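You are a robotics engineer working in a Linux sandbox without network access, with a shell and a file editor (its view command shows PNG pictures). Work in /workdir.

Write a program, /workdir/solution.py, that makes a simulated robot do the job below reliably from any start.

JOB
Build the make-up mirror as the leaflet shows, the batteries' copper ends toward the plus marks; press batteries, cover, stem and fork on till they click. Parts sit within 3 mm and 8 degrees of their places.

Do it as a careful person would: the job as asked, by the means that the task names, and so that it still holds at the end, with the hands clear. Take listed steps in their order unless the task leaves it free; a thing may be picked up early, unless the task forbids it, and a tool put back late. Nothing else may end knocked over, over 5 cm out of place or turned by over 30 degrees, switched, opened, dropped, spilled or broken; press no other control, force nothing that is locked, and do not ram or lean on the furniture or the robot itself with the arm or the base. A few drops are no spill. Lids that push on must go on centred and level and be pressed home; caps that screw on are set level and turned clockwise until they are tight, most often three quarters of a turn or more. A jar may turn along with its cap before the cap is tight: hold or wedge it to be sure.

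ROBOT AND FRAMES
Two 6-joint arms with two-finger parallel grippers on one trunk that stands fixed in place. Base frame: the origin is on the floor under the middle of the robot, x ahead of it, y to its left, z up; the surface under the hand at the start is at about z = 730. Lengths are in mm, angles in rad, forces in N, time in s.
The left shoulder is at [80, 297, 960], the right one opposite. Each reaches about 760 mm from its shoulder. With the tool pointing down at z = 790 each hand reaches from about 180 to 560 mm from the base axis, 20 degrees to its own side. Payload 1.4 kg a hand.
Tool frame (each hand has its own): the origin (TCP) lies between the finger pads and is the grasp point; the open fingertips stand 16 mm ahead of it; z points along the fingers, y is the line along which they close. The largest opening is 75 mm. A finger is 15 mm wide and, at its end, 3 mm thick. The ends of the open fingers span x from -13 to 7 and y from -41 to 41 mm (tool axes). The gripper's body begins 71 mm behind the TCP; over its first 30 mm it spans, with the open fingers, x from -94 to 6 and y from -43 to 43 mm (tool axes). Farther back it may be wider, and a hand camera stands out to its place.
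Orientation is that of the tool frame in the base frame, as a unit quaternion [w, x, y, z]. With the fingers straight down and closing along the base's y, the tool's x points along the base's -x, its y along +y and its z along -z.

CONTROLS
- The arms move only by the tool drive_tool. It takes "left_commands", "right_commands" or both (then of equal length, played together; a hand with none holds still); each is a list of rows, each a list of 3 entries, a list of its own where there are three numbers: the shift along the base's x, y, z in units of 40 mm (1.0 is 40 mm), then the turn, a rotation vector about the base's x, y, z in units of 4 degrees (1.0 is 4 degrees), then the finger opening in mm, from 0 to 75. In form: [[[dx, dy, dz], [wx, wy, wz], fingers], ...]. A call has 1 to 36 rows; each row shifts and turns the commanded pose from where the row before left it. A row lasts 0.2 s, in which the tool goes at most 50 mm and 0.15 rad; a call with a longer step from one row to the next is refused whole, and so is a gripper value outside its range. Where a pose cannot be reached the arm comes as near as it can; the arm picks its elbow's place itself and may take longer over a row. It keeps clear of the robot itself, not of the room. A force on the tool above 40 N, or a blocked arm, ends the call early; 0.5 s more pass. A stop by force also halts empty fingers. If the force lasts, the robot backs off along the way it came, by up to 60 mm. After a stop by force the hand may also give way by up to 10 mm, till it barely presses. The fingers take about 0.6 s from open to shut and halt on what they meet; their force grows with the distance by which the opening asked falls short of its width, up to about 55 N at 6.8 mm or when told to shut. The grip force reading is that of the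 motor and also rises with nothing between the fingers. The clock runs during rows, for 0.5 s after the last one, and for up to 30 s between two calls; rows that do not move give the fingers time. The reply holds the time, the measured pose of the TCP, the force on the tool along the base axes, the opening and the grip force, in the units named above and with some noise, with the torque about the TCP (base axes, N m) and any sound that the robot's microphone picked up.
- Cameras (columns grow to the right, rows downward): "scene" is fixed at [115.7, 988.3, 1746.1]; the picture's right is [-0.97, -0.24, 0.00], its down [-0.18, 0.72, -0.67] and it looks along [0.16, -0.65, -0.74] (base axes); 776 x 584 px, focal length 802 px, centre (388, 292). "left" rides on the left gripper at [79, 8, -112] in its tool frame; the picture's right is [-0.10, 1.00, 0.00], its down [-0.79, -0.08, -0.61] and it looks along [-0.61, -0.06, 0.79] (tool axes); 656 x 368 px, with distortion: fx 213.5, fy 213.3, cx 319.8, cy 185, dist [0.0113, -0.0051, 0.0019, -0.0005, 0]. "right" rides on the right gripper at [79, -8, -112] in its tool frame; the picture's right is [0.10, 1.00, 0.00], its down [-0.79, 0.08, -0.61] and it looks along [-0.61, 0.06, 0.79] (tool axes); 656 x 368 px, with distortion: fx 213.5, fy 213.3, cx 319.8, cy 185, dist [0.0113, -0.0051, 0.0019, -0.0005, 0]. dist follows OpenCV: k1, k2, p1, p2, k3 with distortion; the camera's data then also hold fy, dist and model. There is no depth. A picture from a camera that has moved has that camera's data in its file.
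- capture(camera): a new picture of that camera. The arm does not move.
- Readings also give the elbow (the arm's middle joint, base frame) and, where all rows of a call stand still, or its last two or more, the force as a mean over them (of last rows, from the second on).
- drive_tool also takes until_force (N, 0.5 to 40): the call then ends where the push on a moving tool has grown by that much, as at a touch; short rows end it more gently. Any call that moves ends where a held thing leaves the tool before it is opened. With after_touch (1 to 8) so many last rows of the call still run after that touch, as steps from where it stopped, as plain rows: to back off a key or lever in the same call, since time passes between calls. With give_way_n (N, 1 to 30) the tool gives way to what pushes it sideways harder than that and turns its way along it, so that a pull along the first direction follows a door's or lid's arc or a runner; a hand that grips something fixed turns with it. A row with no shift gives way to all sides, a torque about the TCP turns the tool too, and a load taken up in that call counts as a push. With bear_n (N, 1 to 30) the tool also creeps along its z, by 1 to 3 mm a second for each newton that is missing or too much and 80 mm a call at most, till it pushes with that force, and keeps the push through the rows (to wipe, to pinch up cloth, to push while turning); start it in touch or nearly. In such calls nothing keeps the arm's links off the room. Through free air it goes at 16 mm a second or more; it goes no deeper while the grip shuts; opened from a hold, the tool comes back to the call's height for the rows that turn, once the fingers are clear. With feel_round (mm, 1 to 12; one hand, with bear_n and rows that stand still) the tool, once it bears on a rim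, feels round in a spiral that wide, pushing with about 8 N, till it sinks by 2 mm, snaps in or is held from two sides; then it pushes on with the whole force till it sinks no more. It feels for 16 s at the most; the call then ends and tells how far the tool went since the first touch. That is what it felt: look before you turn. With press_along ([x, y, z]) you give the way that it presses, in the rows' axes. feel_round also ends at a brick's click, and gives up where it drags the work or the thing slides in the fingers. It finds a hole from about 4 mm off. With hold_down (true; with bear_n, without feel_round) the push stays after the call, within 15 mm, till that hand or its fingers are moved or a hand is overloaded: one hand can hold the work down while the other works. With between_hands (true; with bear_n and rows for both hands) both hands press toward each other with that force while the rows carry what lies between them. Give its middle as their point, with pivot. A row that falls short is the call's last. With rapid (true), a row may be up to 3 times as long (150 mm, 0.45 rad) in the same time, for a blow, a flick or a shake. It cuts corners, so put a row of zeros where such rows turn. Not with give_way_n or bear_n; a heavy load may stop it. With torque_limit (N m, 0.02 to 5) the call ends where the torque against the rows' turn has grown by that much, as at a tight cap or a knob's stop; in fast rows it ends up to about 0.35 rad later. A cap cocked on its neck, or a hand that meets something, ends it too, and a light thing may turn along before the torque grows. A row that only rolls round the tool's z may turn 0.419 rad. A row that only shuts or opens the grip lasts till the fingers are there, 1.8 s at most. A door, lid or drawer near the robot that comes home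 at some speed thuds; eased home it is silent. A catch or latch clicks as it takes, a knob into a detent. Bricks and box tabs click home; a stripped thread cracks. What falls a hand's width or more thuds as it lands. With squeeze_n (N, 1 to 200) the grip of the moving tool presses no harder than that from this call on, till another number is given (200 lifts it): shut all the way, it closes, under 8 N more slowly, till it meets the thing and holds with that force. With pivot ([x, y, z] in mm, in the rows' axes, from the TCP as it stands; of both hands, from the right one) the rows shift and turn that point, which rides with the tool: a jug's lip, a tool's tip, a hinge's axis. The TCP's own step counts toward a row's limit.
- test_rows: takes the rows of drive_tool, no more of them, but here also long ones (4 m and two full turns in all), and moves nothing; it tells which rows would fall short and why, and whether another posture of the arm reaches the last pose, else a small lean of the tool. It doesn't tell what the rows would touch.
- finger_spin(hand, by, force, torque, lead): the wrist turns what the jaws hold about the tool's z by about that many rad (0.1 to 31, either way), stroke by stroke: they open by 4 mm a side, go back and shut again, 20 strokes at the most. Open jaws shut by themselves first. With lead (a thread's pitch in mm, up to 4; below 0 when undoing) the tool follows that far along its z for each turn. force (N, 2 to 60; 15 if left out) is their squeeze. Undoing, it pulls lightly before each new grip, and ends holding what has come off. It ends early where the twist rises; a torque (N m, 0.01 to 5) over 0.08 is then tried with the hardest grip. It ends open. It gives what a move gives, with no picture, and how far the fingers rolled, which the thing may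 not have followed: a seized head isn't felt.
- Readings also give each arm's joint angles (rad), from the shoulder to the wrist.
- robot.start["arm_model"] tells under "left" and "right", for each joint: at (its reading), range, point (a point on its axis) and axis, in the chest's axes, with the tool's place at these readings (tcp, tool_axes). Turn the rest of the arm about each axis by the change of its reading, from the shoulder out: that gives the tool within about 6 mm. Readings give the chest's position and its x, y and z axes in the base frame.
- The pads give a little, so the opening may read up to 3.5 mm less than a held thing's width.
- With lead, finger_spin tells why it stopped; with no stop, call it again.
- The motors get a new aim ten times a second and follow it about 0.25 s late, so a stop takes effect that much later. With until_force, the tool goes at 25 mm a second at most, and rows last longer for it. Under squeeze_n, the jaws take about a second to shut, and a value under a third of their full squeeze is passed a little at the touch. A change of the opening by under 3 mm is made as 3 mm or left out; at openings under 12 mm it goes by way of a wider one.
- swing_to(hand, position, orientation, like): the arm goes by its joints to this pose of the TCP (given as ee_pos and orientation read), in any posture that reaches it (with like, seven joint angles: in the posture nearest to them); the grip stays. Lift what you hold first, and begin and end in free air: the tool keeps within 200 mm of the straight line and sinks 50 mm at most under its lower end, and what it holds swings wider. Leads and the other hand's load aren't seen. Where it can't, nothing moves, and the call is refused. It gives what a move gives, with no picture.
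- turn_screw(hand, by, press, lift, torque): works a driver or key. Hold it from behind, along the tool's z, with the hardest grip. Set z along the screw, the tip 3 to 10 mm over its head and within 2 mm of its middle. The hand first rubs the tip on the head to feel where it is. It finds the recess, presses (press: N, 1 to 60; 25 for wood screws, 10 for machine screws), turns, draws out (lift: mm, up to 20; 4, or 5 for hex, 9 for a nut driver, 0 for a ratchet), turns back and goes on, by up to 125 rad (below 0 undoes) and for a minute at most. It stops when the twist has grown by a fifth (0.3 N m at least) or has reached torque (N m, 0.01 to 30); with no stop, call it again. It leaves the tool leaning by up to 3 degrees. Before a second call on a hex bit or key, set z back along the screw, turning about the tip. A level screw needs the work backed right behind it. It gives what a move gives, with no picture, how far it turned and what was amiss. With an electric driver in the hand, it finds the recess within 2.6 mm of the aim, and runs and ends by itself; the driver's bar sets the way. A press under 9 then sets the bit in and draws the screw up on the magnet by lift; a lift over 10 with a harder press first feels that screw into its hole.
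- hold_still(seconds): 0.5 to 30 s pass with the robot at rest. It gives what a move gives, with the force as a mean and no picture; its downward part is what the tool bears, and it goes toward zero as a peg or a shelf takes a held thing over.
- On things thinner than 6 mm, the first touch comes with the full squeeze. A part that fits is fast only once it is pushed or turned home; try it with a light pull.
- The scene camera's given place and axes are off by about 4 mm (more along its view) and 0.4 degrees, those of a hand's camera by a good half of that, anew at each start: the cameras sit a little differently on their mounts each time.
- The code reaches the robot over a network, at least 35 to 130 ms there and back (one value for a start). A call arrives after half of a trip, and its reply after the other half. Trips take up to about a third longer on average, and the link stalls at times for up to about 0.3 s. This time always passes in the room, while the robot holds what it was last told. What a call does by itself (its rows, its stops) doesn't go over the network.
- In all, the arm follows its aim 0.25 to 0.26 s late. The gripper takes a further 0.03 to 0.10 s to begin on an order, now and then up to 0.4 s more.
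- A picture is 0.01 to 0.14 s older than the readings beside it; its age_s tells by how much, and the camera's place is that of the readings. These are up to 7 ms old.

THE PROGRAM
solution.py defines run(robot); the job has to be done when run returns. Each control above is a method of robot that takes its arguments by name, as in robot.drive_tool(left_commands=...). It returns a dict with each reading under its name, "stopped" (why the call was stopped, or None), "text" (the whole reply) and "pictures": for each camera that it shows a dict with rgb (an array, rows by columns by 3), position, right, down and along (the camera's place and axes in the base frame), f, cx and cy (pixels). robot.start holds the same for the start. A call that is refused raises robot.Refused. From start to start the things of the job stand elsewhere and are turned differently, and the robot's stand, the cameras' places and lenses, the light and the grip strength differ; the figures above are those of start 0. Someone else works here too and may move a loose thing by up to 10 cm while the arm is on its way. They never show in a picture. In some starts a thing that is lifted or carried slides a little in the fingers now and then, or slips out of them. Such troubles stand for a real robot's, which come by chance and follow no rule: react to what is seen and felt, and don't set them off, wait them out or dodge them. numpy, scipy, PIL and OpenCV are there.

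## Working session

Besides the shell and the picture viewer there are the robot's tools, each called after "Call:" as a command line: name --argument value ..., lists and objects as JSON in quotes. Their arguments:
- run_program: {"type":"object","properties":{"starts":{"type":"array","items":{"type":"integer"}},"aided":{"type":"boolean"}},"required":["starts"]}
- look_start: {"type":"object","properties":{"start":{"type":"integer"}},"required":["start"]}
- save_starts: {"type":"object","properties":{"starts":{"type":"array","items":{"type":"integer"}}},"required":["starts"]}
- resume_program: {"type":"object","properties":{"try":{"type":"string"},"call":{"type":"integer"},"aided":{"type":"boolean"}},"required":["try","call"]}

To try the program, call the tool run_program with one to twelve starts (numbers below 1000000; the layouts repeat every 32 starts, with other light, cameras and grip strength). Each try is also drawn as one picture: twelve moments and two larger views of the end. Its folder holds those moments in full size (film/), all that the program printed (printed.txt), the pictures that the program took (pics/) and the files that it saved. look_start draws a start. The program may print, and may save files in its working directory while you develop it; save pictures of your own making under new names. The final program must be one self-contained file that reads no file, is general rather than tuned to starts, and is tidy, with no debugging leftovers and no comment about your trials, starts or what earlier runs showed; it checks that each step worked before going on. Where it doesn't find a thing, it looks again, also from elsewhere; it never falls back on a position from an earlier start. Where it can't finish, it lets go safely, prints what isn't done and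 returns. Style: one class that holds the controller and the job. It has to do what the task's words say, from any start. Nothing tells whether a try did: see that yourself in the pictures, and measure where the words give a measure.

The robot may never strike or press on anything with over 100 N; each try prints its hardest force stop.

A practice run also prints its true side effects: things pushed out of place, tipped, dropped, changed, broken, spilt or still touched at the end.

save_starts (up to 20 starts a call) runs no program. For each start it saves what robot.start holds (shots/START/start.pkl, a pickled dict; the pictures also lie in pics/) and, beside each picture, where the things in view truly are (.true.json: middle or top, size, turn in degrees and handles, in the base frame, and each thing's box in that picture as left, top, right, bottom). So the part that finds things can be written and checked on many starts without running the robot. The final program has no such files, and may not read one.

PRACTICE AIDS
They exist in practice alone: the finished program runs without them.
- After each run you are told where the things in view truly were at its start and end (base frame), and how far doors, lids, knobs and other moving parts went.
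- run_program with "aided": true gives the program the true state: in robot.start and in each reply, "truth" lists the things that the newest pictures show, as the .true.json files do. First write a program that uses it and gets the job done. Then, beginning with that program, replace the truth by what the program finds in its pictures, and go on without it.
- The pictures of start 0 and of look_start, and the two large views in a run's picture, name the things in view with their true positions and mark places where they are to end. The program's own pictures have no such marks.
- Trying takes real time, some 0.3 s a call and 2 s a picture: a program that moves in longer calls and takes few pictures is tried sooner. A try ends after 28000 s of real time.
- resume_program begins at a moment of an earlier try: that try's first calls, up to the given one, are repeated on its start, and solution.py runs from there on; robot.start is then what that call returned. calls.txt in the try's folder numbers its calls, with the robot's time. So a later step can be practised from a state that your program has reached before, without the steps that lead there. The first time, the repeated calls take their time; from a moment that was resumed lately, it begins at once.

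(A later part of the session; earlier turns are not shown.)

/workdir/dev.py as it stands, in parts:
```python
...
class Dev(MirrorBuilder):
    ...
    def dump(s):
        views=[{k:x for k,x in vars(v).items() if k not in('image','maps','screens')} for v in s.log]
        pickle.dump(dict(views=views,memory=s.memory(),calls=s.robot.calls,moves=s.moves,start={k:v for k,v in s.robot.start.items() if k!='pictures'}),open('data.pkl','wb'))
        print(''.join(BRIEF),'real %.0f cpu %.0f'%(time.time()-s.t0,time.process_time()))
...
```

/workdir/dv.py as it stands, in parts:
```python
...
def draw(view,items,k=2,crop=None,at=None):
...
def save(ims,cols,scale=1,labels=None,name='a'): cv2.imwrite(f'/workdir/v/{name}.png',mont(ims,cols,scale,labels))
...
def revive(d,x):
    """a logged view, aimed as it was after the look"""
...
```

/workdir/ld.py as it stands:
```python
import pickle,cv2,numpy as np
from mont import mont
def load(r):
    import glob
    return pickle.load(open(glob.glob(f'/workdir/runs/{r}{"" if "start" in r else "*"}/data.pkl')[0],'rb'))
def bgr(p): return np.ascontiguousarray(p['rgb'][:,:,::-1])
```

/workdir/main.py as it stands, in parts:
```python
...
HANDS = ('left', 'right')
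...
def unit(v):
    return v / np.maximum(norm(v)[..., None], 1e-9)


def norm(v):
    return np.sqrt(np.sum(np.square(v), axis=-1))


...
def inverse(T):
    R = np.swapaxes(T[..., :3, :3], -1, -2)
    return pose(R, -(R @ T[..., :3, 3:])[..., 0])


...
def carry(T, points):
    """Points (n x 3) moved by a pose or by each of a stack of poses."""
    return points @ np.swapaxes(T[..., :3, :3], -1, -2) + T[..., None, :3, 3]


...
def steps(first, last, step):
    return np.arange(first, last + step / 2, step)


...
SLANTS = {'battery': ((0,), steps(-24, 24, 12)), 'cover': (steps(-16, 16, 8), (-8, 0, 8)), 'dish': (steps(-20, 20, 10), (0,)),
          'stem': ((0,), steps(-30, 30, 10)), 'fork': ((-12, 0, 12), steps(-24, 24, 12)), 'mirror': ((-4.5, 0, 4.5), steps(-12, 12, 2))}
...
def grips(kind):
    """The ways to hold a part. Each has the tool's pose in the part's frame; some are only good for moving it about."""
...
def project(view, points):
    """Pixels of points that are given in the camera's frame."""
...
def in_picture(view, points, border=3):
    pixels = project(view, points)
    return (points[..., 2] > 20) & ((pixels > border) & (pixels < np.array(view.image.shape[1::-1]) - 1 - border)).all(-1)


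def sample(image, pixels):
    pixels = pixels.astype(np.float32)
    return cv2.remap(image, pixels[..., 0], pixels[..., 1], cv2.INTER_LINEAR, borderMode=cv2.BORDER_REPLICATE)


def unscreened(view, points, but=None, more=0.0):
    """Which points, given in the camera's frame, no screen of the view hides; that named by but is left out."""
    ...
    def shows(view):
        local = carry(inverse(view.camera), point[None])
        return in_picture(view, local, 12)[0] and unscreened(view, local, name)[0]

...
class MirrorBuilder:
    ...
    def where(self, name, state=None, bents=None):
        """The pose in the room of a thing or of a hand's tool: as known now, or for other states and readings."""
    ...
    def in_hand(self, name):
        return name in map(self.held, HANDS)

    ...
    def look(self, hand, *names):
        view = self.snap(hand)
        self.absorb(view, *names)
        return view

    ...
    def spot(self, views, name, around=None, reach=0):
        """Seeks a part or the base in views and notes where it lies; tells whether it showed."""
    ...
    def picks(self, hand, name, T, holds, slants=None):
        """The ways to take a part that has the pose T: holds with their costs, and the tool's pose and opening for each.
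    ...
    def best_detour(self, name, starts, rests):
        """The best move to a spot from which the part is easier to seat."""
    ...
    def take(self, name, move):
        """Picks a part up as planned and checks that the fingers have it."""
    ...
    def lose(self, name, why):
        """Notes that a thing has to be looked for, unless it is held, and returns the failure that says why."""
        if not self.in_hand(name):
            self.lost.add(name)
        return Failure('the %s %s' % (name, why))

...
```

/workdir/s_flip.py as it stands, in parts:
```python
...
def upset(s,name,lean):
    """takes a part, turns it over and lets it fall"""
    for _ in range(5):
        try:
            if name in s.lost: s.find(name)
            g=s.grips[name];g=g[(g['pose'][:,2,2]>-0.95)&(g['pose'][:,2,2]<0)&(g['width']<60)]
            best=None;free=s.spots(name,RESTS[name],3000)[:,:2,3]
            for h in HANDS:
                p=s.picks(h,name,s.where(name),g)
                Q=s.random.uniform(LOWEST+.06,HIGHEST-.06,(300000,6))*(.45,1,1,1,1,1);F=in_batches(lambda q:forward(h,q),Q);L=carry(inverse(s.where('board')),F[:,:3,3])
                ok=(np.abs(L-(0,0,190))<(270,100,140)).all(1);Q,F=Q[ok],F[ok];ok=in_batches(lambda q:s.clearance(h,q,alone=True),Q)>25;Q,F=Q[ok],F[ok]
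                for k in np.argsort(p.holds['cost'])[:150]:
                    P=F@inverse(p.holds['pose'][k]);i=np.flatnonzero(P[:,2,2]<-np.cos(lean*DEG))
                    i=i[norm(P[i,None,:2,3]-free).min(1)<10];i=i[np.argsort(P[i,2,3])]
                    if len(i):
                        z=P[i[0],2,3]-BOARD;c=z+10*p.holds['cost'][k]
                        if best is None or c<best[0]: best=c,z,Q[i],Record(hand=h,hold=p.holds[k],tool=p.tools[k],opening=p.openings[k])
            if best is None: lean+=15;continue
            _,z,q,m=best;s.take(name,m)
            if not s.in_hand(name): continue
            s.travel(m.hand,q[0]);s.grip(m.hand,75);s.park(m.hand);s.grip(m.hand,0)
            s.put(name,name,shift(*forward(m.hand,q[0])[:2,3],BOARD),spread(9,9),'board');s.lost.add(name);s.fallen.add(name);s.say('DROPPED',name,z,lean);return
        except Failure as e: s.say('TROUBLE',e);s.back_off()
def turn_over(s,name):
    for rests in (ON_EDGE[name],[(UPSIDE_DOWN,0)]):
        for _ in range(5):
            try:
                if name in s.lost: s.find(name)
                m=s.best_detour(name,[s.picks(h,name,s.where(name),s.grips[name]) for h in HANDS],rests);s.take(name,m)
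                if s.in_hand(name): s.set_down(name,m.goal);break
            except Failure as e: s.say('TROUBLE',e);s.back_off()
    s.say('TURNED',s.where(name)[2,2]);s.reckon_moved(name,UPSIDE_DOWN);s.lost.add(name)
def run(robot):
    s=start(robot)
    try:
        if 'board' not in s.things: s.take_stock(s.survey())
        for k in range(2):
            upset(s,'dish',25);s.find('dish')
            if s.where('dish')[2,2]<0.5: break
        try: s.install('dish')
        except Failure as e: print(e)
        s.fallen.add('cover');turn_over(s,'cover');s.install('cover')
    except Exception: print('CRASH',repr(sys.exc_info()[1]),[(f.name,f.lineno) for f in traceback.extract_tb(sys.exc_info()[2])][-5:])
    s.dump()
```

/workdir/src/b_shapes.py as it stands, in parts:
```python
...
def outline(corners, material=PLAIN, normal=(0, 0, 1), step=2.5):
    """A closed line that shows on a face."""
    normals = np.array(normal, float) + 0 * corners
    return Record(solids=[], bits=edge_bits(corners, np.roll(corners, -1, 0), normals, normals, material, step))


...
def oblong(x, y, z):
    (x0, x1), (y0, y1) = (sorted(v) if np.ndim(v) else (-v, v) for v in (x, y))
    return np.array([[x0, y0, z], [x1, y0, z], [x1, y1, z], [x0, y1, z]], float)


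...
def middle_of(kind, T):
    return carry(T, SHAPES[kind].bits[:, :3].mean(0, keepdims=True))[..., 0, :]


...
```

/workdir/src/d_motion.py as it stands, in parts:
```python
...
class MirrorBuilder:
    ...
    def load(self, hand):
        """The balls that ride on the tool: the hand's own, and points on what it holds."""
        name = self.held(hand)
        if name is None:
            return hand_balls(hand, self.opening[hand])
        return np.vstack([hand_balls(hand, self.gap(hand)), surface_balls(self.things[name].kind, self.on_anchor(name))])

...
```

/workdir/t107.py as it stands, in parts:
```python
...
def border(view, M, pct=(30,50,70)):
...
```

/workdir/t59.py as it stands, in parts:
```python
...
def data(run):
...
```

Call:
run_program --starts '[233,234,235,236,237,238]' --aided true

```text
start 233: the program ran to its end; ended at 654 s after 248 calls; force stops 0; side effects: none; picture: runs/077_start233/film.png
truly, at the start (base frame, mm): earring dish middle [346.0, -416.0, 748.0], turned -28.0 degrees; round mirror middle [491.0, -297.0, 799.0], turned -89.0 degrees; battery middle [195.0, 125.0, 737.0], turned 127.0 degrees; battery middle [377.0, 155.0, 747.0], turned 179.0 degrees; battery cover middle [270.0, -14.0, 752.0], turned -73.0 degrees; mirror stem middle [517.0, -126.0, 754.0], turned 137.0 degrees; mirror fork middle [287.0, 244.0, 746.0], turned -24.0 degrees; mirror base middle [421.0, -73.0, 758.0], turned -89.0 degrees; blue work board middle [401.0, -73.0, 766.0], turned -89.0 degrees
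truly, at the end (base frame, mm): earring dish middle [423.0, -137.0, 774.0], turned 162.0 degrees; round mirror middle [491.0, -297.0, 799.0], turned -89.0 degrees; battery middle [195.0, 125.0, 737.0], turned 127.0 degrees; battery middle [377.0, 155.0, 747.0], turned 179.0 degrees; battery cover middle [420.0, -9.0, 774.0], turned -89.0 degrees; mirror stem middle [516.0, -125.0, 754.0], turned 139.0 degrees; mirror fork middle [287.0, 244.0, 746.0], turned -24.0 degrees; mirror base middle [421.0, -73.0, 758.0], turned -89.0 degrees; blue work board middle [401.0, -73.0, 766.0], turned -89.0 degrees; make-up mirror leaflet middle [769.0, -3.0, 863.0], turned -99.0 degrees
[71 dish slipped out of the fingers]~[105 dish is not where it was]+dish ~~+Pcove  real 1527 cpu 120

start 234: the program ran to its end; ended at 757 s after 266 calls; force stops 0; side effects: none; picture: runs/077_start234/film.png
truly, at the start (base frame, mm): earring dish middle [365.0, -375.0, 747.0], turned 81.0 degrees; round mirror middle [509.0, -264.0, 799.0], turned -95.0 degrees; battery middle [393.0, 231.0, 747.0], turned 166.0 degrees; battery middle [628.0, 133.0, 737.0], turned 93.0 degrees; battery cover middle [295.0, 51.0, 750.0], turned 166.0 degrees; mirror stem middle [400.0, -272.0, 754.0], turned -38.0 degrees; mirror fork middle [508.0, 121.0, 751.0], turned -35.0 degrees; mirror base middle [465.0, -34.0, 758.0], turned -95.0 degrees; blue work board middle [445.0, -32.0, 766.0], turned -95.0 degrees; make-up mirror leaflet middle [772.0, -195.0, 863.0], turned -95.0 degrees
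truly, at the end (base frame, mm): earring dish middle [459.0, -98.0, 774.0], turned -157.0 degrees; round mirror middle [509.0, -264.0, 799.0], turned -95.0 degrees; battery middle [393.0, 231.0, 747.0], turned 166.0 degrees; battery middle [628.0, 133.0, 737.0], turned 93.0 degrees; battery cover middle [321.0, -244.0, 774.0], turned 157.0 degrees; mirror stem middle [400.0, -272.0, 754.0], turned -38.0 degrees; mirror fork middle [509.0, 119.0, 751.0], turned -30.0 degrees; blue work board middle [445.0, -32.0, 766.0], turned -95.0 degrees; mirror base middle [465.0, -34.0, 758.0], turned -95.0 degrees
CRASH KeyError('dev time limit') [('park', 1296), ('reach', 1283), ('follow', 100), ('follow', 1245), ('send', 63)]
~+dish ~~[214 cover is not where it was]~[249 cover is not where it was][259 cover is not where it was] real 1709 cpu 120

start 235: the program ran to its end; ended at 407 s after 156 calls; force stops 0; side effects: none; picture: runs/077_start235/film.png
truly, at the start (base frame, mm): earring dish middle [232.0, -310.0, 751.0], turned -121.0 degrees; round mirror middle [467.0, -252.0, 799.0], turned -87.0 degrees; battery middle [559.0, 57.0, 737.0], turned 50.0 degrees; battery middle [478.0, 205.0, 747.0], turned -91.0 degrees; battery cover middle [218.0, 78.0, 752.0], turned 80.0 degrees; mirror stem middle [226.0, -228.0, 749.0], turned 150.0 degrees; mirror fork middle [303.0, 283.0, 751.0], turned 14.0 degrees; mirror base middle [390.0, -31.0, 758.0], turned -87.0 degrees; blue work board middle [370.0, -32.0, 766.0], turned -87.0 degrees; make-up mirror leaflet middle [693.0, 18.0, 863.0], turned -76.0 degrees
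truly, at the end (base frame, mm): earring dish middle [393.0, -96.0, 774.0], turned -22.0 degrees; round mirror middle [467.0, -252.0, 799.0], turned -87.0 degrees; battery middle [559.0, 57.0, 737.0], turned 50.0 degrees; battery middle [478.0, 205.0, 747.0], turned -91.0 degrees; battery cover middle [355.0, -222.0, 768.0], turned 32.0 degrees; mirror stem middle [226.0, -228.0, 749.0], turned 150.0 degrees; mirror fork middle [303.0, 283.0, 751.0], turned 14.0 degrees; mirror base middle [390.0, -31.0, 758.0], turned -87.0 degrees; blue work board middle [370.0, -32.0, 766.0], turned -87.0 degrees; make-up mirror leaflet middle [693.0, 18.0, 863.0], turned -76.0 degrees
CRASH AttributeError("'types.SimpleNamespace' object has no attribute 'hand'") [('run', 46), ('turn_over', 33), ('take', 1769)]
[46 dish was missed by the fingers]~[102 dish is not where it was]+dish  real 902 cpu 82

start 236: the program ran to its end; ended at 692 s after 284 calls; force stops 0; side effects: none; picture: runs/077_start236/film.png
truly, at the start (base frame, mm): earring dish middle [401.0, -348.0, 752.0], turned -70.0 degrees; round mirror middle [621.0, -259.0, 799.0], turned -87.0 degrees; battery middle [357.0, -3.0, 742.0], turned -148.0 degrees; battery middle [383.0, 107.0, 747.0], turned -164.0 degrees; battery cover middle [451.0, 273.0, 752.0], turned -108.0 degrees; mirror stem middle [556.0, -233.0, 754.0], turned 102.0 degrees; mirror fork middle [575.0, 210.0, 751.0], turned -67.0 degrees
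truly, at the end (base frame, mm): earring dish middle [547.0, -101.0, 774.0], turned -30.0 degrees; round mirror middle [621.0, -259.0, 799.0], turned -87.0 degrees; battery middle [357.0, -3.0, 742.0], turned -147.0 degrees; battery middle [383.0, 107.0, 747.0], turned -164.0 degrees; battery cover middle [461.0, -153.0, 752.0], turned 114.0 degrees; mirror stem middle [556.0, -233.0, 754.0], turned 102.0 degrees; mirror fork middle [576.0, 209.0, 751.0], turned -65.0 degrees; mirror base middle [544.0, -38.0, 758.0], turned -87.0 degrees; blue work board middle [524.0, -39.0, 766.0], turned -87.0 degrees; make-up mirror leaflet middle [875.0, 0.0, 863.0], turned -96.0 degrees
CRASH KeyError('dev time limit') [('travel', 1289), ('reach', 1283), ('follow', 100), ('follow', 1245), ('send', 63)]
~[73 dish slipped out of the fingers]~+dish -------[254 cover does not go into its seat][266 cover was missed by the fingers][278 cover is not where it was] real 1702 cpu 106

start 237: the program ran to its end; ended at 799 s after 252 calls; force stops 0; side effects: none; picture: runs/077_start237/film.png
truly, at the start (base frame, mm): earring dish middle [352.0, -280.0, 746.0], turned 63.0 degrees; round mirror middle [531.0, -144.0, 799.0], turned -88.0 degrees; battery middle [552.0, 188.0, 747.0], turned -106.0 degrees; battery middle [608.0, 319.0, 737.0], turned -55.0 degrees; battery cover middle [575.0, 111.0, 752.0], turned 173.0 degrees; mirror stem middle [469.0, -101.0, 754.0], turned -93.0 degrees; mirror fork middle [381.0, 398.0, 750.0], turned -29.0 degrees; mirror base middle [457.0, 78.0, 758.0], turned -88.0 degrees; blue work board middle [437.0, 77.0, 766.0], turned -88.0 degrees
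truly, at the end (base frame, mm): earring dish middle [459.0, 15.0, 774.0], turned -49.0 degrees; round mirror middle [531.0, -144.0, 799.0], turned -88.0 degrees; battery middle [552.0, 188.0, 747.0], turned -106.0 degrees; battery middle [608.0, 319.0, 737.0], turned -55.0 degrees; battery cover middle [342.0, 63.0, 774.0], turned 169.0 degrees; mirror stem middle [469.0, -101.0, 754.0], turned -93.0 degrees; mirror fork middle [381.0, 398.0, 750.0], turned -29.0 degrees; blue work board middle [437.0, 77.0, 766.0], turned -88.0 degrees; mirror base middle [457.0, 78.0, 758.0], turned -88.0 degrees; make-up mirror leaflet middle [765.0, 129.0, 863.0], turned -86.0 degrees
CRASH KeyError('dev time limit') [('park', 1296), ('reach', 1283), ('follow', 100), ('follow', 1245), ('send', 63)]
~+dish ~ real 1711 cpu 115

start 238: the program ran to its end; ended at 750 s after 269 calls; force stops 0; side effects: mirror cover is still touched; picture: runs/077_start238/film.png
truly, at the start (base frame, mm): earring dish middle [372.0, -245.0, 752.0], turned 75.0 degrees; round mirror middle [461.0, -228.0, 799.0], turned -95.0 degrees; battery middle [429.0, 247.0, 747.0], turned 127.0 degrees; battery middle [249.0, 159.0, 737.0], turned 75.0 degrees; battery cover middle [298.0, 319.0, 752.0], turned 64.0 degrees; mirror stem middle [552.0, -42.0, 749.0], turned 84.0 degrees; mirror fork middle [597.0, 242.0, 747.0], turned 96.0 degrees; mirror base middle [417.0, 2.0, 758.0], turned -95.0 degrees; blue work board middle [397.0, 4.0, 766.0], turned -95.0 degrees
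truly, at the end (base frame, mm): earring dish middle [412.0, -61.0, 774.0], turned 156.0 degrees; round mirror middle [461.0, -228.0, 799.0], turned -95.0 degrees; battery middle [429.0, 247.0, 747.0], turned 127.0 degrees; battery middle [249.0, 159.0, 737.0], turned 75.0 degrees; battery cover middle [330.0, 138.0, 752.0], turned -100.0 degrees; mirror stem middle [552.0, -42.0, 749.0], turned 84.0 degrees; mirror fork middle [597.0, 242.0, 747.0], turned 96.0 degrees; blue work board middle [397.0, 4.0, 766.0], turned -95.0 degrees; mirror base middle [417.0, 2.0, 758.0], turned -95.0 degrees
CRASH KeyError('dev time limit') [('advance', 2084), ('set_down', 1870), ('let_go', 1856), ('grip', 1725), ('send', 63)]
~+dish ~~~[220 cover slipped out of the fingers]~~ real 1701 cpu 134
```

```bash
cd /workdir; for r in 233 234 235 236 237 238; do echo "== $r"; grep -v -E 'peck|TEXT' runs/077_start$r/log.txt | cut -c1-110; done
```

```text
== 233
  55 DROPPED dish 225.06736664222115 40
  61 spot dish True [402.3  77.7 751.2] up -1.00
  61 plan dish r w55 tilt 39 44 cost 8.4 spot
  71 TROUBLE the dish slipped out of the fingers
  79 spot dish True [402.1  81.9 750.8] up -1.00
  79 plan dish r w55 tilt 49 37 cost 8.3 spot
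  88 plan dish r w55 tilt False 45 cost 5.4 spot
  92 upset dish [-0.4 -3.   2.3 -4.   0.2 -0.5] 0.80
  103 spot dish True [ 376.4 -290.   754.7] up 1.00
  103 plan dish r w57 tilt 0 0 cost 0.2 seat
  105 TROUBLE the dish is not where it was
  111 spot dish True [ 439.  -250.3  754.7] up 1.00
  111 plan dish r w57 tilt 29 30 cost 1.4 seat
  133 dish DONE [ 0.3  0.8  0.6 -0.   0.   0.1] t=363
  156 spot cover True [ 376.3 -321.2  774.4] up 0.01
  172 TURNED -0.9998462848290613
  179 spot cover True [435.  106.6 752.5] up 1.00
  179 plan cover l w55 tilt 7 8 cost 0.3 seat
  181 FLIP up -1.00
  181 plan cover r w55 tilt 48 42 cost 34.2 spot
  185 plan cover r w55 tilt 48 36 cost 7.6 spot
  195 plan cover r w55 tilt False 42 cost 32.0 spot
  198 upset cover [ 0.3  0.1  4.  -0.4 -6.   0.2] 0.91
  209 spot cover True [ 295.6 -244.2  774.7] up 0.00
  209 plan cover r w55 tilt 41 48 cost 3.0 spot
  218 plan cover r w55 tilt False 47 cost 2.3 spot
  221 upset cover [ 1.8  0.1 -6.1  0.  -1.8  0.2] 0.70
  226 plan cover r w55 tilt 8 8 cost 0.3 seat
  246 press True 2 13N[-0.1 -0.8 -1.2]
  248 cover DONE  t=654
== 234
  57 DROPPED dish 348.75078216471115 25
  63 spot dish True [493.2 205.5 750.5] up -1.00
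  63 plan dish l w55 tilt 37 54 cost 7.0 spot
  72 plan dish l w55 tilt False 53 cost 4.6 spot
  87 spot dish True [ 332.6 -152.   753.6] up 1.00
  87 plan dish r w57 tilt 0 0 cost 0.3 seat
  111 dish DONE [ 0.7 -0.3  0.5  0.  -0.1  0. ] t=290
  135 spot cover True [ 325.8 -151.5  774.1] up -0.00
  152 TURNED -0.999995090509497
  159 spot cover True [358.2 118.5 752.3] up 1.00
  159 plan cover l w55 tilt 8 7 cost 0.4 seat
  162 FLIP up -1.00
  162 plan cover r w55 tilt 47 42 cost 6.3 spot
  172 plan cover r w55 tilt False 42 cost 3.6 spot
  186 spot cover True [ 350.2 -217.6  774. ] up -0.00
  186 plan cover l w55 tilt 58 32 cost 1.6 seat
  190 FLIP up -0.01
  190 plan cover r w55 tilt 30 51 cost 5.7 spot
  200 plan cover r w55 tilt False 50 cost 3.8 spot
  208 plan cover l w55 tilt 8 8 cost 0.4 seat
  211 FLIP up -1.00
  211 plan cover r w55 tilt 47 42 cost 5.8 spot
  214 TROUBLE the cover is not where it was
  221 spot cover True [359.5 103.5 752.8] up 1.00
  221 plan cover l w55 tilt 8 7 cost 0.4 seat
  223 FLIP up -1.00
  223 plan cover r w55 tilt 47 42 cost 5.9 spot
  232 plan cover r w55 tilt False 42 cost 3.6 spot
  246 spot cover True [ 322.  -243.2  773.7] up -0.00
  246 plan cover l w55 tilt 58 32 cost 1.6 seat
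  249 TROUBLE the cover is not where it was
  256 spot cover True [ 321.2 -243.6  774.3] up -0.00
  256 plan cover l w55 tilt 58 32 cost 1.6 seat
  259 TROUBLE the cover is not where it was
  266 spot cover True [ 321.7 -242.9  773.9] up -0.00
  266 plan cover l w55 tilt 58 31 cost 1.6 seat
== 235
  46 TROUBLE the dish was missed by the fingers
  53 spot dish True [ 209.1 -287.5  744.5] up 1.00
  67 DROPPED dish 215.93846585980282 55
  73 spot dish True [355.9 152.7 750.6] up -1.00
  73 plan dish r w55 tilt 46 38 cost 9.4 spot
  84 plan dish r w55 tilt False 38 cost 5.7 spot
  87 upset dish [-2.  -1.7  2.1 -2.6  2.9 -0.2] 0.72
  98 spot dish True [ 322.6 -230.8  754.5] up 1.00
  98 plan dish r w57 tilt 0 0 cost 0.2 seat
  102 TROUBLE the dish is not where it was
  109 spot dish True [ 397.6 -281.8  753.7] up 1.00
  109 plan dish r w57 tilt 19 19 cost 0.5 seat
  132 dish DONE [ 0.9 -0.3  0.6 -0.2  0.2 -0.2] t=345
  156 spot cover True [ 353.7 -220.6  768.2] up -0.00
== 236
  55 DROPPED dish 234.64441094155256 40
  61 spot dish True [600.   96.3 750.7] up -1.00
  61 plan dish l w55 tilt 40 47 cost 13.2 spot
  65 upset base [ 4.5  1.1  0.   0.   0.  -0.3] 0.39
  70 plan dish l w55 tilt False 40 cost 32.1 spot
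  73 TROUBLE the dish slipped out of the fingers
  80 spot dish True [587.2  83.8 751.2] up -1.00
  80 plan dish l w55 tilt 27 63 cost 11.8 spot
  91 upset dish [ 2.7  0.6 -2.4  0.9 -6.6  0. ] 0.55
  91 plan dish l w55 tilt False 57 cost 6.1 spot
  106 spot dish True [414.4  68.2 755. ] up 1.00
  106 plan dish r w57 tilt 19 20 cost 0.4 seat
  135 dish DONE [-0.9 -0.4  0.9  0.1 -0.1  0. ] t=360
  158 spot cover True [458.7 237.  774.1] up 0.00
  175 FLIP up 1.00
  175 TURNED 0.9988126077422026
  181 spot cover True [ 447.8 -219.4  752.7] up 1.00
  181 plan cover r w55 tilt 25 24 cost 1.9 seat
  193 upset cover [ 2.3 -0.1 -8.9 -0.2  4.1  0.4] 0.67
  254 TROUBLE the cover does not go into its seat
  254 plan cover l w55 tilt 43 40 cost 2.3 seat
  257 FLIP up -1.00
  257 plan cover r w55 tilt 31 58 cost 8.4 spot
  260 upset cover [ 1.1  0.5 -1.9  0.  -3.2 -0.3] 0.93
  266 TROUBLE the cover was missed by the fingers
  273 spot cover True [ 445.5 -220.2  753.4] up 1.00
  273 plan cover r w55 tilt 40 40 cost 2.4 seat
  275 FLIP up -1.00
  275 plan cover r w55 tilt 32 58 cost 7.4 spot
  278 TROUBLE the cover is not where it was
  284 spot cover True [ 464.  -158.5  753.8] up 1.00
  284 plan cover r w55 tilt 24 24 cost 3.7 seat
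== 237
  54 DROPPED dish 340.8476310625556 25
  60 spot dish True [529.7 250.  751.3] up -1.00
  60 plan dish l w55 tilt 32 53 cost 8.1 spot
  68 plan dish l w55 tilt False 60 cost 5.1 spot
  84 spot dish True [348.6 -62.8 754.3] up 1.00
  84 plan dish l w57 tilt 9 10 cost 0.3 seat
  110 dish DONE [-0.6 -0.4  0.4 -0.2 -0.2 -0.3] t=296
  133 spot cover True [497.2 353.  774.5] up 0.01
  149 TURNED -0.9999951451934131
  156 spot cover True [ 358.4 -205.8  753.1] up 1.00
  156 plan cover l w55 tilt 32 31 cost 1.4 seat
  159 FLIP up -1.00
  159 plan cover r w55 tilt 37 50 cost 5.4 spot
  164 upset cover [-0.8  0.1  0.3  0.2  3.7 -0.5] 0.90
  168 plan cover r w55 tilt False 48 cost 3.5 spot
  183 spot cover True [344.8  64.1 773.8] up 0.02
  183 plan cover l w55 tilt 48 40 cost 1.3 seat
  186 FLIP up 0.04
  186 plan cover r w55 tilt 55 32 cost 3.0 spot
  189 FLIP up -0.02
  189 plan cover l w55 tilt 43 48 cost 1.3 seat
  192 FLIP up 0.02
  192 plan cover r w55 tilt 57 32 cost 3.1 spot
  195 FLIP up -0.01
  195 plan cover l w55 tilt 42 48 cost 1.3 seat
  198 FLIP up 0.02
  198 plan cover r w55 tilt 57 32 cost 3.1 spot
  201 FLIP up -0.01
  201 plan cover l w55 tilt 42 48 cost 1.3 seat
  204 FLIP up 0.01
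  204 plan cover r w55 tilt 57 32 cost 3.1 spot
  207 FLIP up -0.01
  207 plan cover l w55 tilt 42 48 cost 1.3 seat
  210 FLIP up 0.01
  210 plan cover r w55 tilt 57 32 cost 3.1 spot
  213 FLIP up -0.01
  213 plan cover l w55 tilt 42 48 cost 1.3 seat
  216 FLIP up 0.02
  216 plan cover r w55 tilt 57 32 cost 3.1 spot
  219 FLIP up -0.01
  219 plan cover l w55 tilt 42 48 cost 1.3 seat
  222 FLIP up 0.01
  222 plan cover r w55 tilt 57 32 cost 3.1 spot
  225 FLIP up -0.01
  225 plan cover l w55 tilt 42 48 cost 1.3 seat
  228 FLIP up 0.01
  228 plan cover r w55 tilt 57 32 cost 3.0 spot
  231 FLIP up -0.01
  231 plan cover l w55 tilt 42 48 cost 1.3 seat
  234 FLIP up 0.01
  234 plan cover r w55 tilt 57 32 cost 3.1 spot
  237 FLIP up -0.01
  237 plan cover l w55 tilt 42 48 cost 1.3 seat
  240 FLIP up 0.01
  240 plan cover r w55 tilt 57 32 cost 3.1 spot
  243 FLIP up -0.01
  243 plan cover l w55 tilt 42 48 cost 1.3 seat
  246 FLIP up 0.01
  246 plan cover r w55 tilt 57 32 cost 3.1 spot
  249 FLIP up -0.01
  249 plan cover l w55 tilt 42 48 cost 1.3 seat
  252 FLIP up 0.01
  252 plan cover r w55 tilt 57 32 cost 3.0 spot
== 238
  56 DROPPED dish 208.70136393512917 40
  62 spot dish True [454.  143.3 751.1] up -1.00
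  62 plan dish l w55 tilt 50 40 cost 8.9 spot
  70 plan dish l w55 tilt False 39 cost 6.3 spot
  84 spot dish True [435.6 201.1 759.9] up 0.96
  84 plan dish l w57 tilt 14 20 cost 0.3 seat
  110 dish DONE [-0.5  0.4  0.6 -0.2  0.2  0. ] t=296
  128 upset cover [-2.2  0.9  7.4  0.1  0.5 -0. ] 0.70
  134 spot cover True [ 350.9 -233.8  773.9] up 0.00
  153 TURNED -0.999947431153751
  159 spot cover True [ 264.  -218.3  753.8] up 1.00
  159 plan cover r w55 tilt 15 16 cost 0.6 seat
  161 FLIP up -1.00
  161 plan cover r w55 tilt 31 58 cost 5.7 spot
  169 plan cover r w55 tilt False 58 cost 3.8 spot
  172 upset cover [-0.1 -0.1 -2.3 -0.3  6.6 -0.3] 0.44
  183 spot cover True [ 356.7 -163.7  774.8] up -0.00
  183 plan cover l w55 tilt 42 48 cost 1.3 seat
  186 FLIP up 0.02
  186 plan cover r w55 tilt 41 48 cost 2.9 spot
  195 plan cover r w55 tilt False 47 cost 2.4 spot
  204 plan cover l w55 tilt 1 0 cost 0.2 seat
  207 FLIP up -1.00
  207 plan cover r w55 tilt 46 41 cost 5.4 spot
  217 plan cover r w55 tilt False 42 cost 3.3 spot
  220 TROUBLE the cover slipped out of the fingers
  227 spot cover True [323.1 122.8 752.5] up 1.00
  227 plan cover l w55 tilt 0 0 cost 0.2 seat
  229 FLIP up -1.00
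  229 plan cover r w55 tilt 39 50 cost 5.5 spot
  238 plan cover r w55 tilt False 46 cost 3.9 spot
  252 spot cover True [ 306.9 -114.1  774.2] up -0.00
  252 plan cover l w55 tilt 42 48 cost 1.3 seat
  255 FLIP up 0.02
  255 plan cover r w55 tilt 40 48 cost 2.9 spot
  264 plan cover r w55 tilt False 47 cost 2.4 spot
```

```bash
cd /workdir; cat > t112.py <<'EOF'
from t107 import *
ims=[];labs=[]
for r,a,b in ((234,180,192),(234,244,259),(237,178,190),(238,180,188),(236,170,186),(233,204,213)):
    d=load('077_start%d'%r)
    for x in d['views']:
        if a<=x['call']<=b and 'after' in x:
            nx=[y for y in d['views'] if y['call']>=x['call'] and 'cover' in y['names']][0]
            v=revive(d,x);T=nx['after']['cover'][1];b_=border(v,inverse(v.camera)@T)
            ims.append(draw(v,[],2,(240,240),middle_of('cover',T)));labs.append('%d %d %s %s'%(r,x['call'],'-' if b_ is None else '%.2f'%b_[1],'%.2f'%x['scores']['cover'][0] if 'cover' in x['scores'] else ''))
print(len(ims));save(ims,8,1,labs)
EOF
python t112.py
```

```text
32
```

View /workdir/v/a.png

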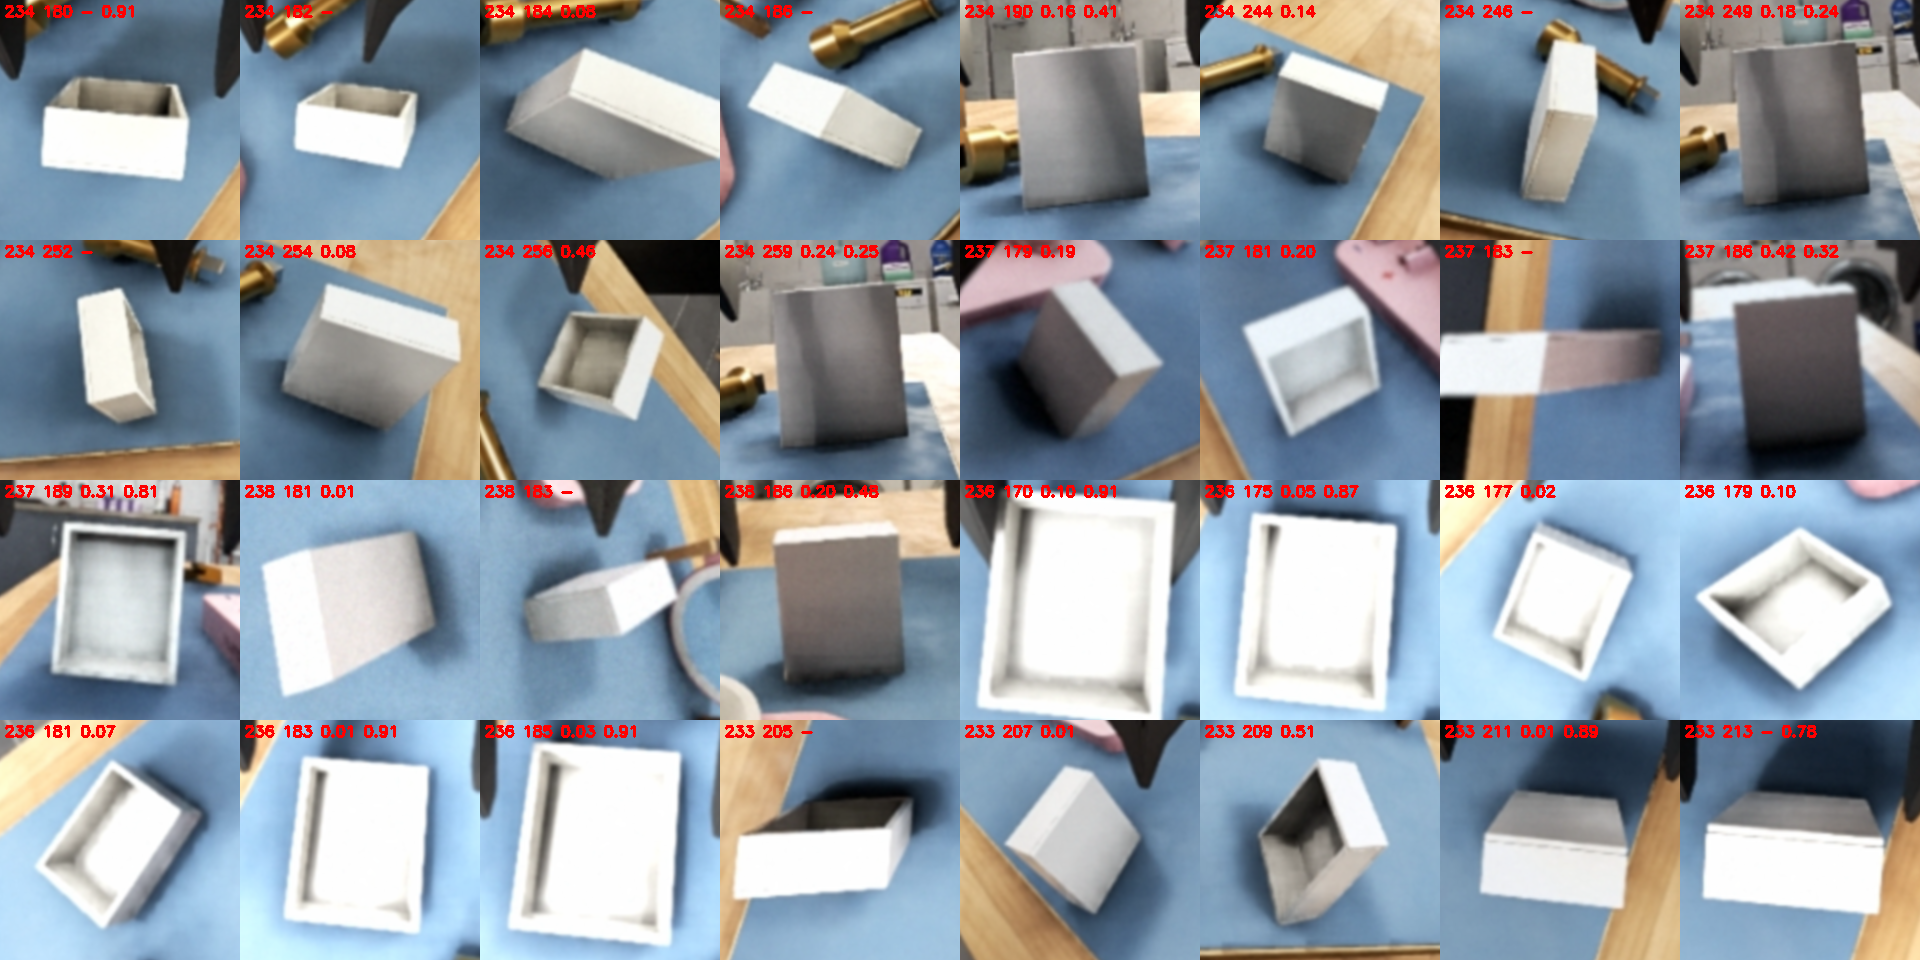

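```bash
cd /workdir && grep -c 'mirror is not where' runs/0[4567]*/log.txt | grep -v ':0'; for f in runs/0[567]*/log.txt; do grep -o 'the .* is not where it was' $f | sort | uniq -c | awk -v f=$f '$1>1{print f,$0}'; done; cat > t113.py <<'EOF'
from dv import *
import os
def profiles(view, M):
    eye = inverse(M)[:3, 3]
    bits = outline(oblong(33.5, 27.5, 23.6 * (eye[2] > 12))).bits
    bits = bits[(np.abs(bits[:, :2]) < (26, 20)).any(1)]
    insets = steps(-3, 7, 0.5)
    points = carry(M, bits[:, None, :3] + insets[:, None] * np.cross((0, 0, 1), bits[:, None, 3:6]))
    pixels = project(view, points)
    clear = (norm(pixels[:, 0] - pixels[:, -1]) > 6) & in_picture(view, points).all(1) & unscreened(view, points[:, 9], 'cover') & unscreened(view, points[:, -1], 'cover')
    if clear.sum() < 20 or abs(unit(eye - (0, 0, 12))[2]) < 0.35: return None
    return sample(view.image, pixels[clear])
if __name__=='__main__':
    R=[]
    for run in sorted(glob.glob('runs/0[567]*/data.pkl')):
        r=run.split('/')[1]
        try: d=load(r)
        except Exception: continue
        for x in d['views']:
            if 'after' in x and 'cover' in x['names'] and x['shows'].get('cover') and x['before'][2]['cover'].anchor=='board':
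                v=revive(d,x);T=x['after']['cover'][1];p=profiles(v,inverse(v.camera)@T)
                if p is not None: R.append((p,r,x['call'],draw(v,[],1,(110,110),middle_of('cover',T))))
                else: R.append((None,r,x['call'],None))
    pickle.dump(R,open('cache/ridge.pkl','wb'));print(len(R),sum(r[0] is None for r in R))
EOF
export OMP_NUM_THREADS=1 OPENBLAS_NUM_THREADS=1; time python t113.py
cat > t114.py <<'EOF'
from dv import *
R=[r for r in pickle.load(open('cache/ridge.pkl','rb')) if r[0] is not None]
def stat(p,pct=80):
    l=p[...,0];return np.percentile(1-np.maximum(l[:,:4].mean(1),l[:,14:19].mean(1))/l[:,8:12].mean(1),pct)
old=np.array([stat(r[0]) for r in R if r[1]<'077']);print(len(old),np.percentile(old,[5,50,90,99,100]).round(3))
S=sorted([r for r in R if r[1]>'077' or stat(r[0])>0.03],key=lambda r:stat(r[0]));print(len(S))
save([r[3] for r in S],16,1,['%.2f'%stat(r[0]) for r in S])
EOF
python t114.py
```

```text
runs/042_start121/log.txt:1
runs/043_start148/log.txt:1
runs/062_start187/log.txt       4 the second battery is not where it was
runs/071_start209/log.txt       2 the stem is not where it was
runs/077_start234/log.txt       3 the cover is not where it was
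349 46
233 [-0.01 -0.    0.01  0.03  0.04]
73
real	0m20.133s
user	0m11.368s
sys	0m2.854s
```

View /workdir/v/a.png

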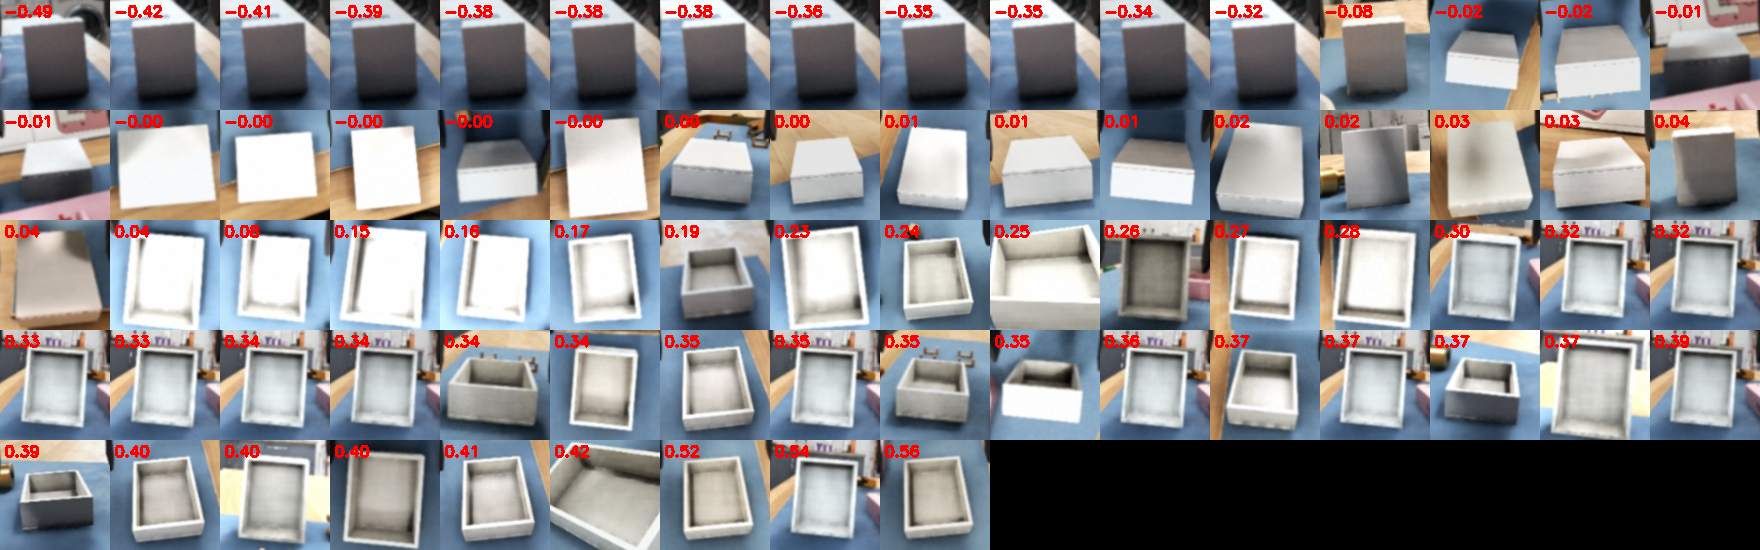

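```bash
cd /workdir && ./ed <<'EOF'
@@ src/c_vision.py
[[[[ def looks_flipped ... # ---------------------------------------------------------------- finding things
def looks_flipped(view, M):
    """Whether the cover shows in a view to be the other way round than in the pose M.
    Its open side has a rim that is brighter than what lies within it and around it."""
    eye = inverse(M)[:3, 3] - (0, 0, 12)
    bits = outline(oblong(33.5, 27.5, 23.6 * (eye[2] > 0))).bits
    bits = bits[(np.abs(bits[:, :2]) < (26, 20)).any(1), None]
    points = carry(M, bits[..., :3] + steps(-3, 7, 0.5)[:, None] * np.cross((0, 0, 1), bits[..., 3:6]))
    pixels = project(view, points)
    clear = (norm(pixels[:, 0] - pixels[:, -1]) > 6) & in_picture(view, points).all(1)
    clear &= unscreened(view, points[:, 9], 'cover') & unscreened(view, points[:, -1], 'cover')
    if clear.sum() < 20 or abs(unit(eye)[2]) < 0.35:
        return False
    red = sample(view.image, pixels[clear])[..., 0] + 0.01
    around, rim, within = (red[:, a:b].mean(1) for a, b in ((0, 4), (8, 12), (14, 19)))
    ridge = np.percentile(1 - np.maximum(around, within) / rim, 80)
    return ridge > 0.075 if eye[2] > 0 else ridge < 0.025


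]]]]
@@ src/g_hand.py
<<<<
 or name in self.fallen and abs(spot[2, 2]) < 0.7:
====
 or topples:
>>>>
<<<<
        if not self.look(hand, name).shows[name] or topples:
====
        topples = name == 'dish' and abs(spot[2, 2]) < 0.7
        if not self.look(hand, name).shows[name] or topples:
>>>>
<<<<
                self.failed_holds.pop()
                raise self.lose(name, 'is not where it was')
====
                raise self.lose(name, 'is not where it was')
>>>>
@@ src/f_plan.py
<<<<
        """The best next move of a part: with which hand and hold, and whether to its seat or to a spot on the way there."""
====
        """The best next move of a part: with which hand and hold, and whether to its seat or to a spot on the way there.
        A part that lies upside down is stood on edge first, or else taken to where that can be done."""
>>>>
EOF
grep -n -A20 'def looks_flipped' main.py | tail -8
python - <<'EOF'
s=open('s_flip.py').read()
a=s.index("        for k in range(2):\n            upset");b=s.index("        s.fallen.add('cover')")
s=s[:a]+s[b:]
s=s.replace("m=s.best_detour(name,[s.picks(h,name,s.where(name),s.grips[name]) for h in HANDS],rests)","m=s.best_detour(name,[s.picks(h,name,s.where(name),s.grips[name],SLANTS[name]) for h in HANDS],rests)")
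s=s.replace("s.take(name,m)\n                if s.in_hand(name): s.set_down","\n                if np.isinf(m.cost): break\n                s.take(name,m)\n                if s.in_hand(name): s.set_down").replace("rests);\n","rests)\n").replace('1700','1400')
open('s_flip2.py','w').write(s)
EOF
python -c "import s_flip2"; tail -22 s_flip2.py; cp s_flip2.py solution.py
```

```text
762-    around, rim, within = (red[:, a:b].mean(1) for a, b in ((0, 4), (8, 12), (14, 19)))
763-    ridge = np.percentile(1 - np.maximum(around, within) / rim, 80)
764-    return ridge > 0.075 if eye[2] > 0 else ridge < 0.025
765-
766-
767-# ---------------------------------------------------------------- finding things
768-
769-def relief(things):
            if not s.in_hand(name): continue
            s.travel(m.hand,q[0]);s.grip(m.hand,75);s.park(m.hand);s.grip(m.hand,0)
            s.put(name,name,shift(*forward(m.hand,q[0])[:2,3],BOARD),spread(9,9),'board');s.lost.add(name);s.fallen.add(name);s.say('DROPPED',name,z,lean);return
        except Failure as e: s.say('TROUBLE',e);s.back_off()
def turn_over(s,name):
    for rests in (ON_EDGE[name],[(UPSIDE_DOWN,0)]):
        for _ in range(5):
            try:
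                if name in s.lost: s.find(name)
                m=s.best_detour(name,[s.picks(h,name,s.where(name),s.grips[name],SLANTS[name]) for h in HANDS],rests)
                if np.isinf(m.cost): break
                s.take(name,m)
                if s.in_hand(name): s.set_down(name,m.goal);break
            except Failure as e: s.say('TROUBLE',e);s.back_off()
    s.say('TURNED',s.where(name)[2,2]);s.reckon_moved(name,UPSIDE_DOWN);s.lost.add(name)
def run(robot):
    s=start(robot)
    try:
        if 'board' not in s.things: s.take_stock(s.survey())
        s.fallen.add('cover');turn_over(s,'cover');s.install('cover')
    except Exception: print('CRASH',repr(sys.exc_info()[1]),[(f.name,f.lineno) for f in traceback.extract_tb(sys.exc_info()[2])][-5:])
    s.dump()
```

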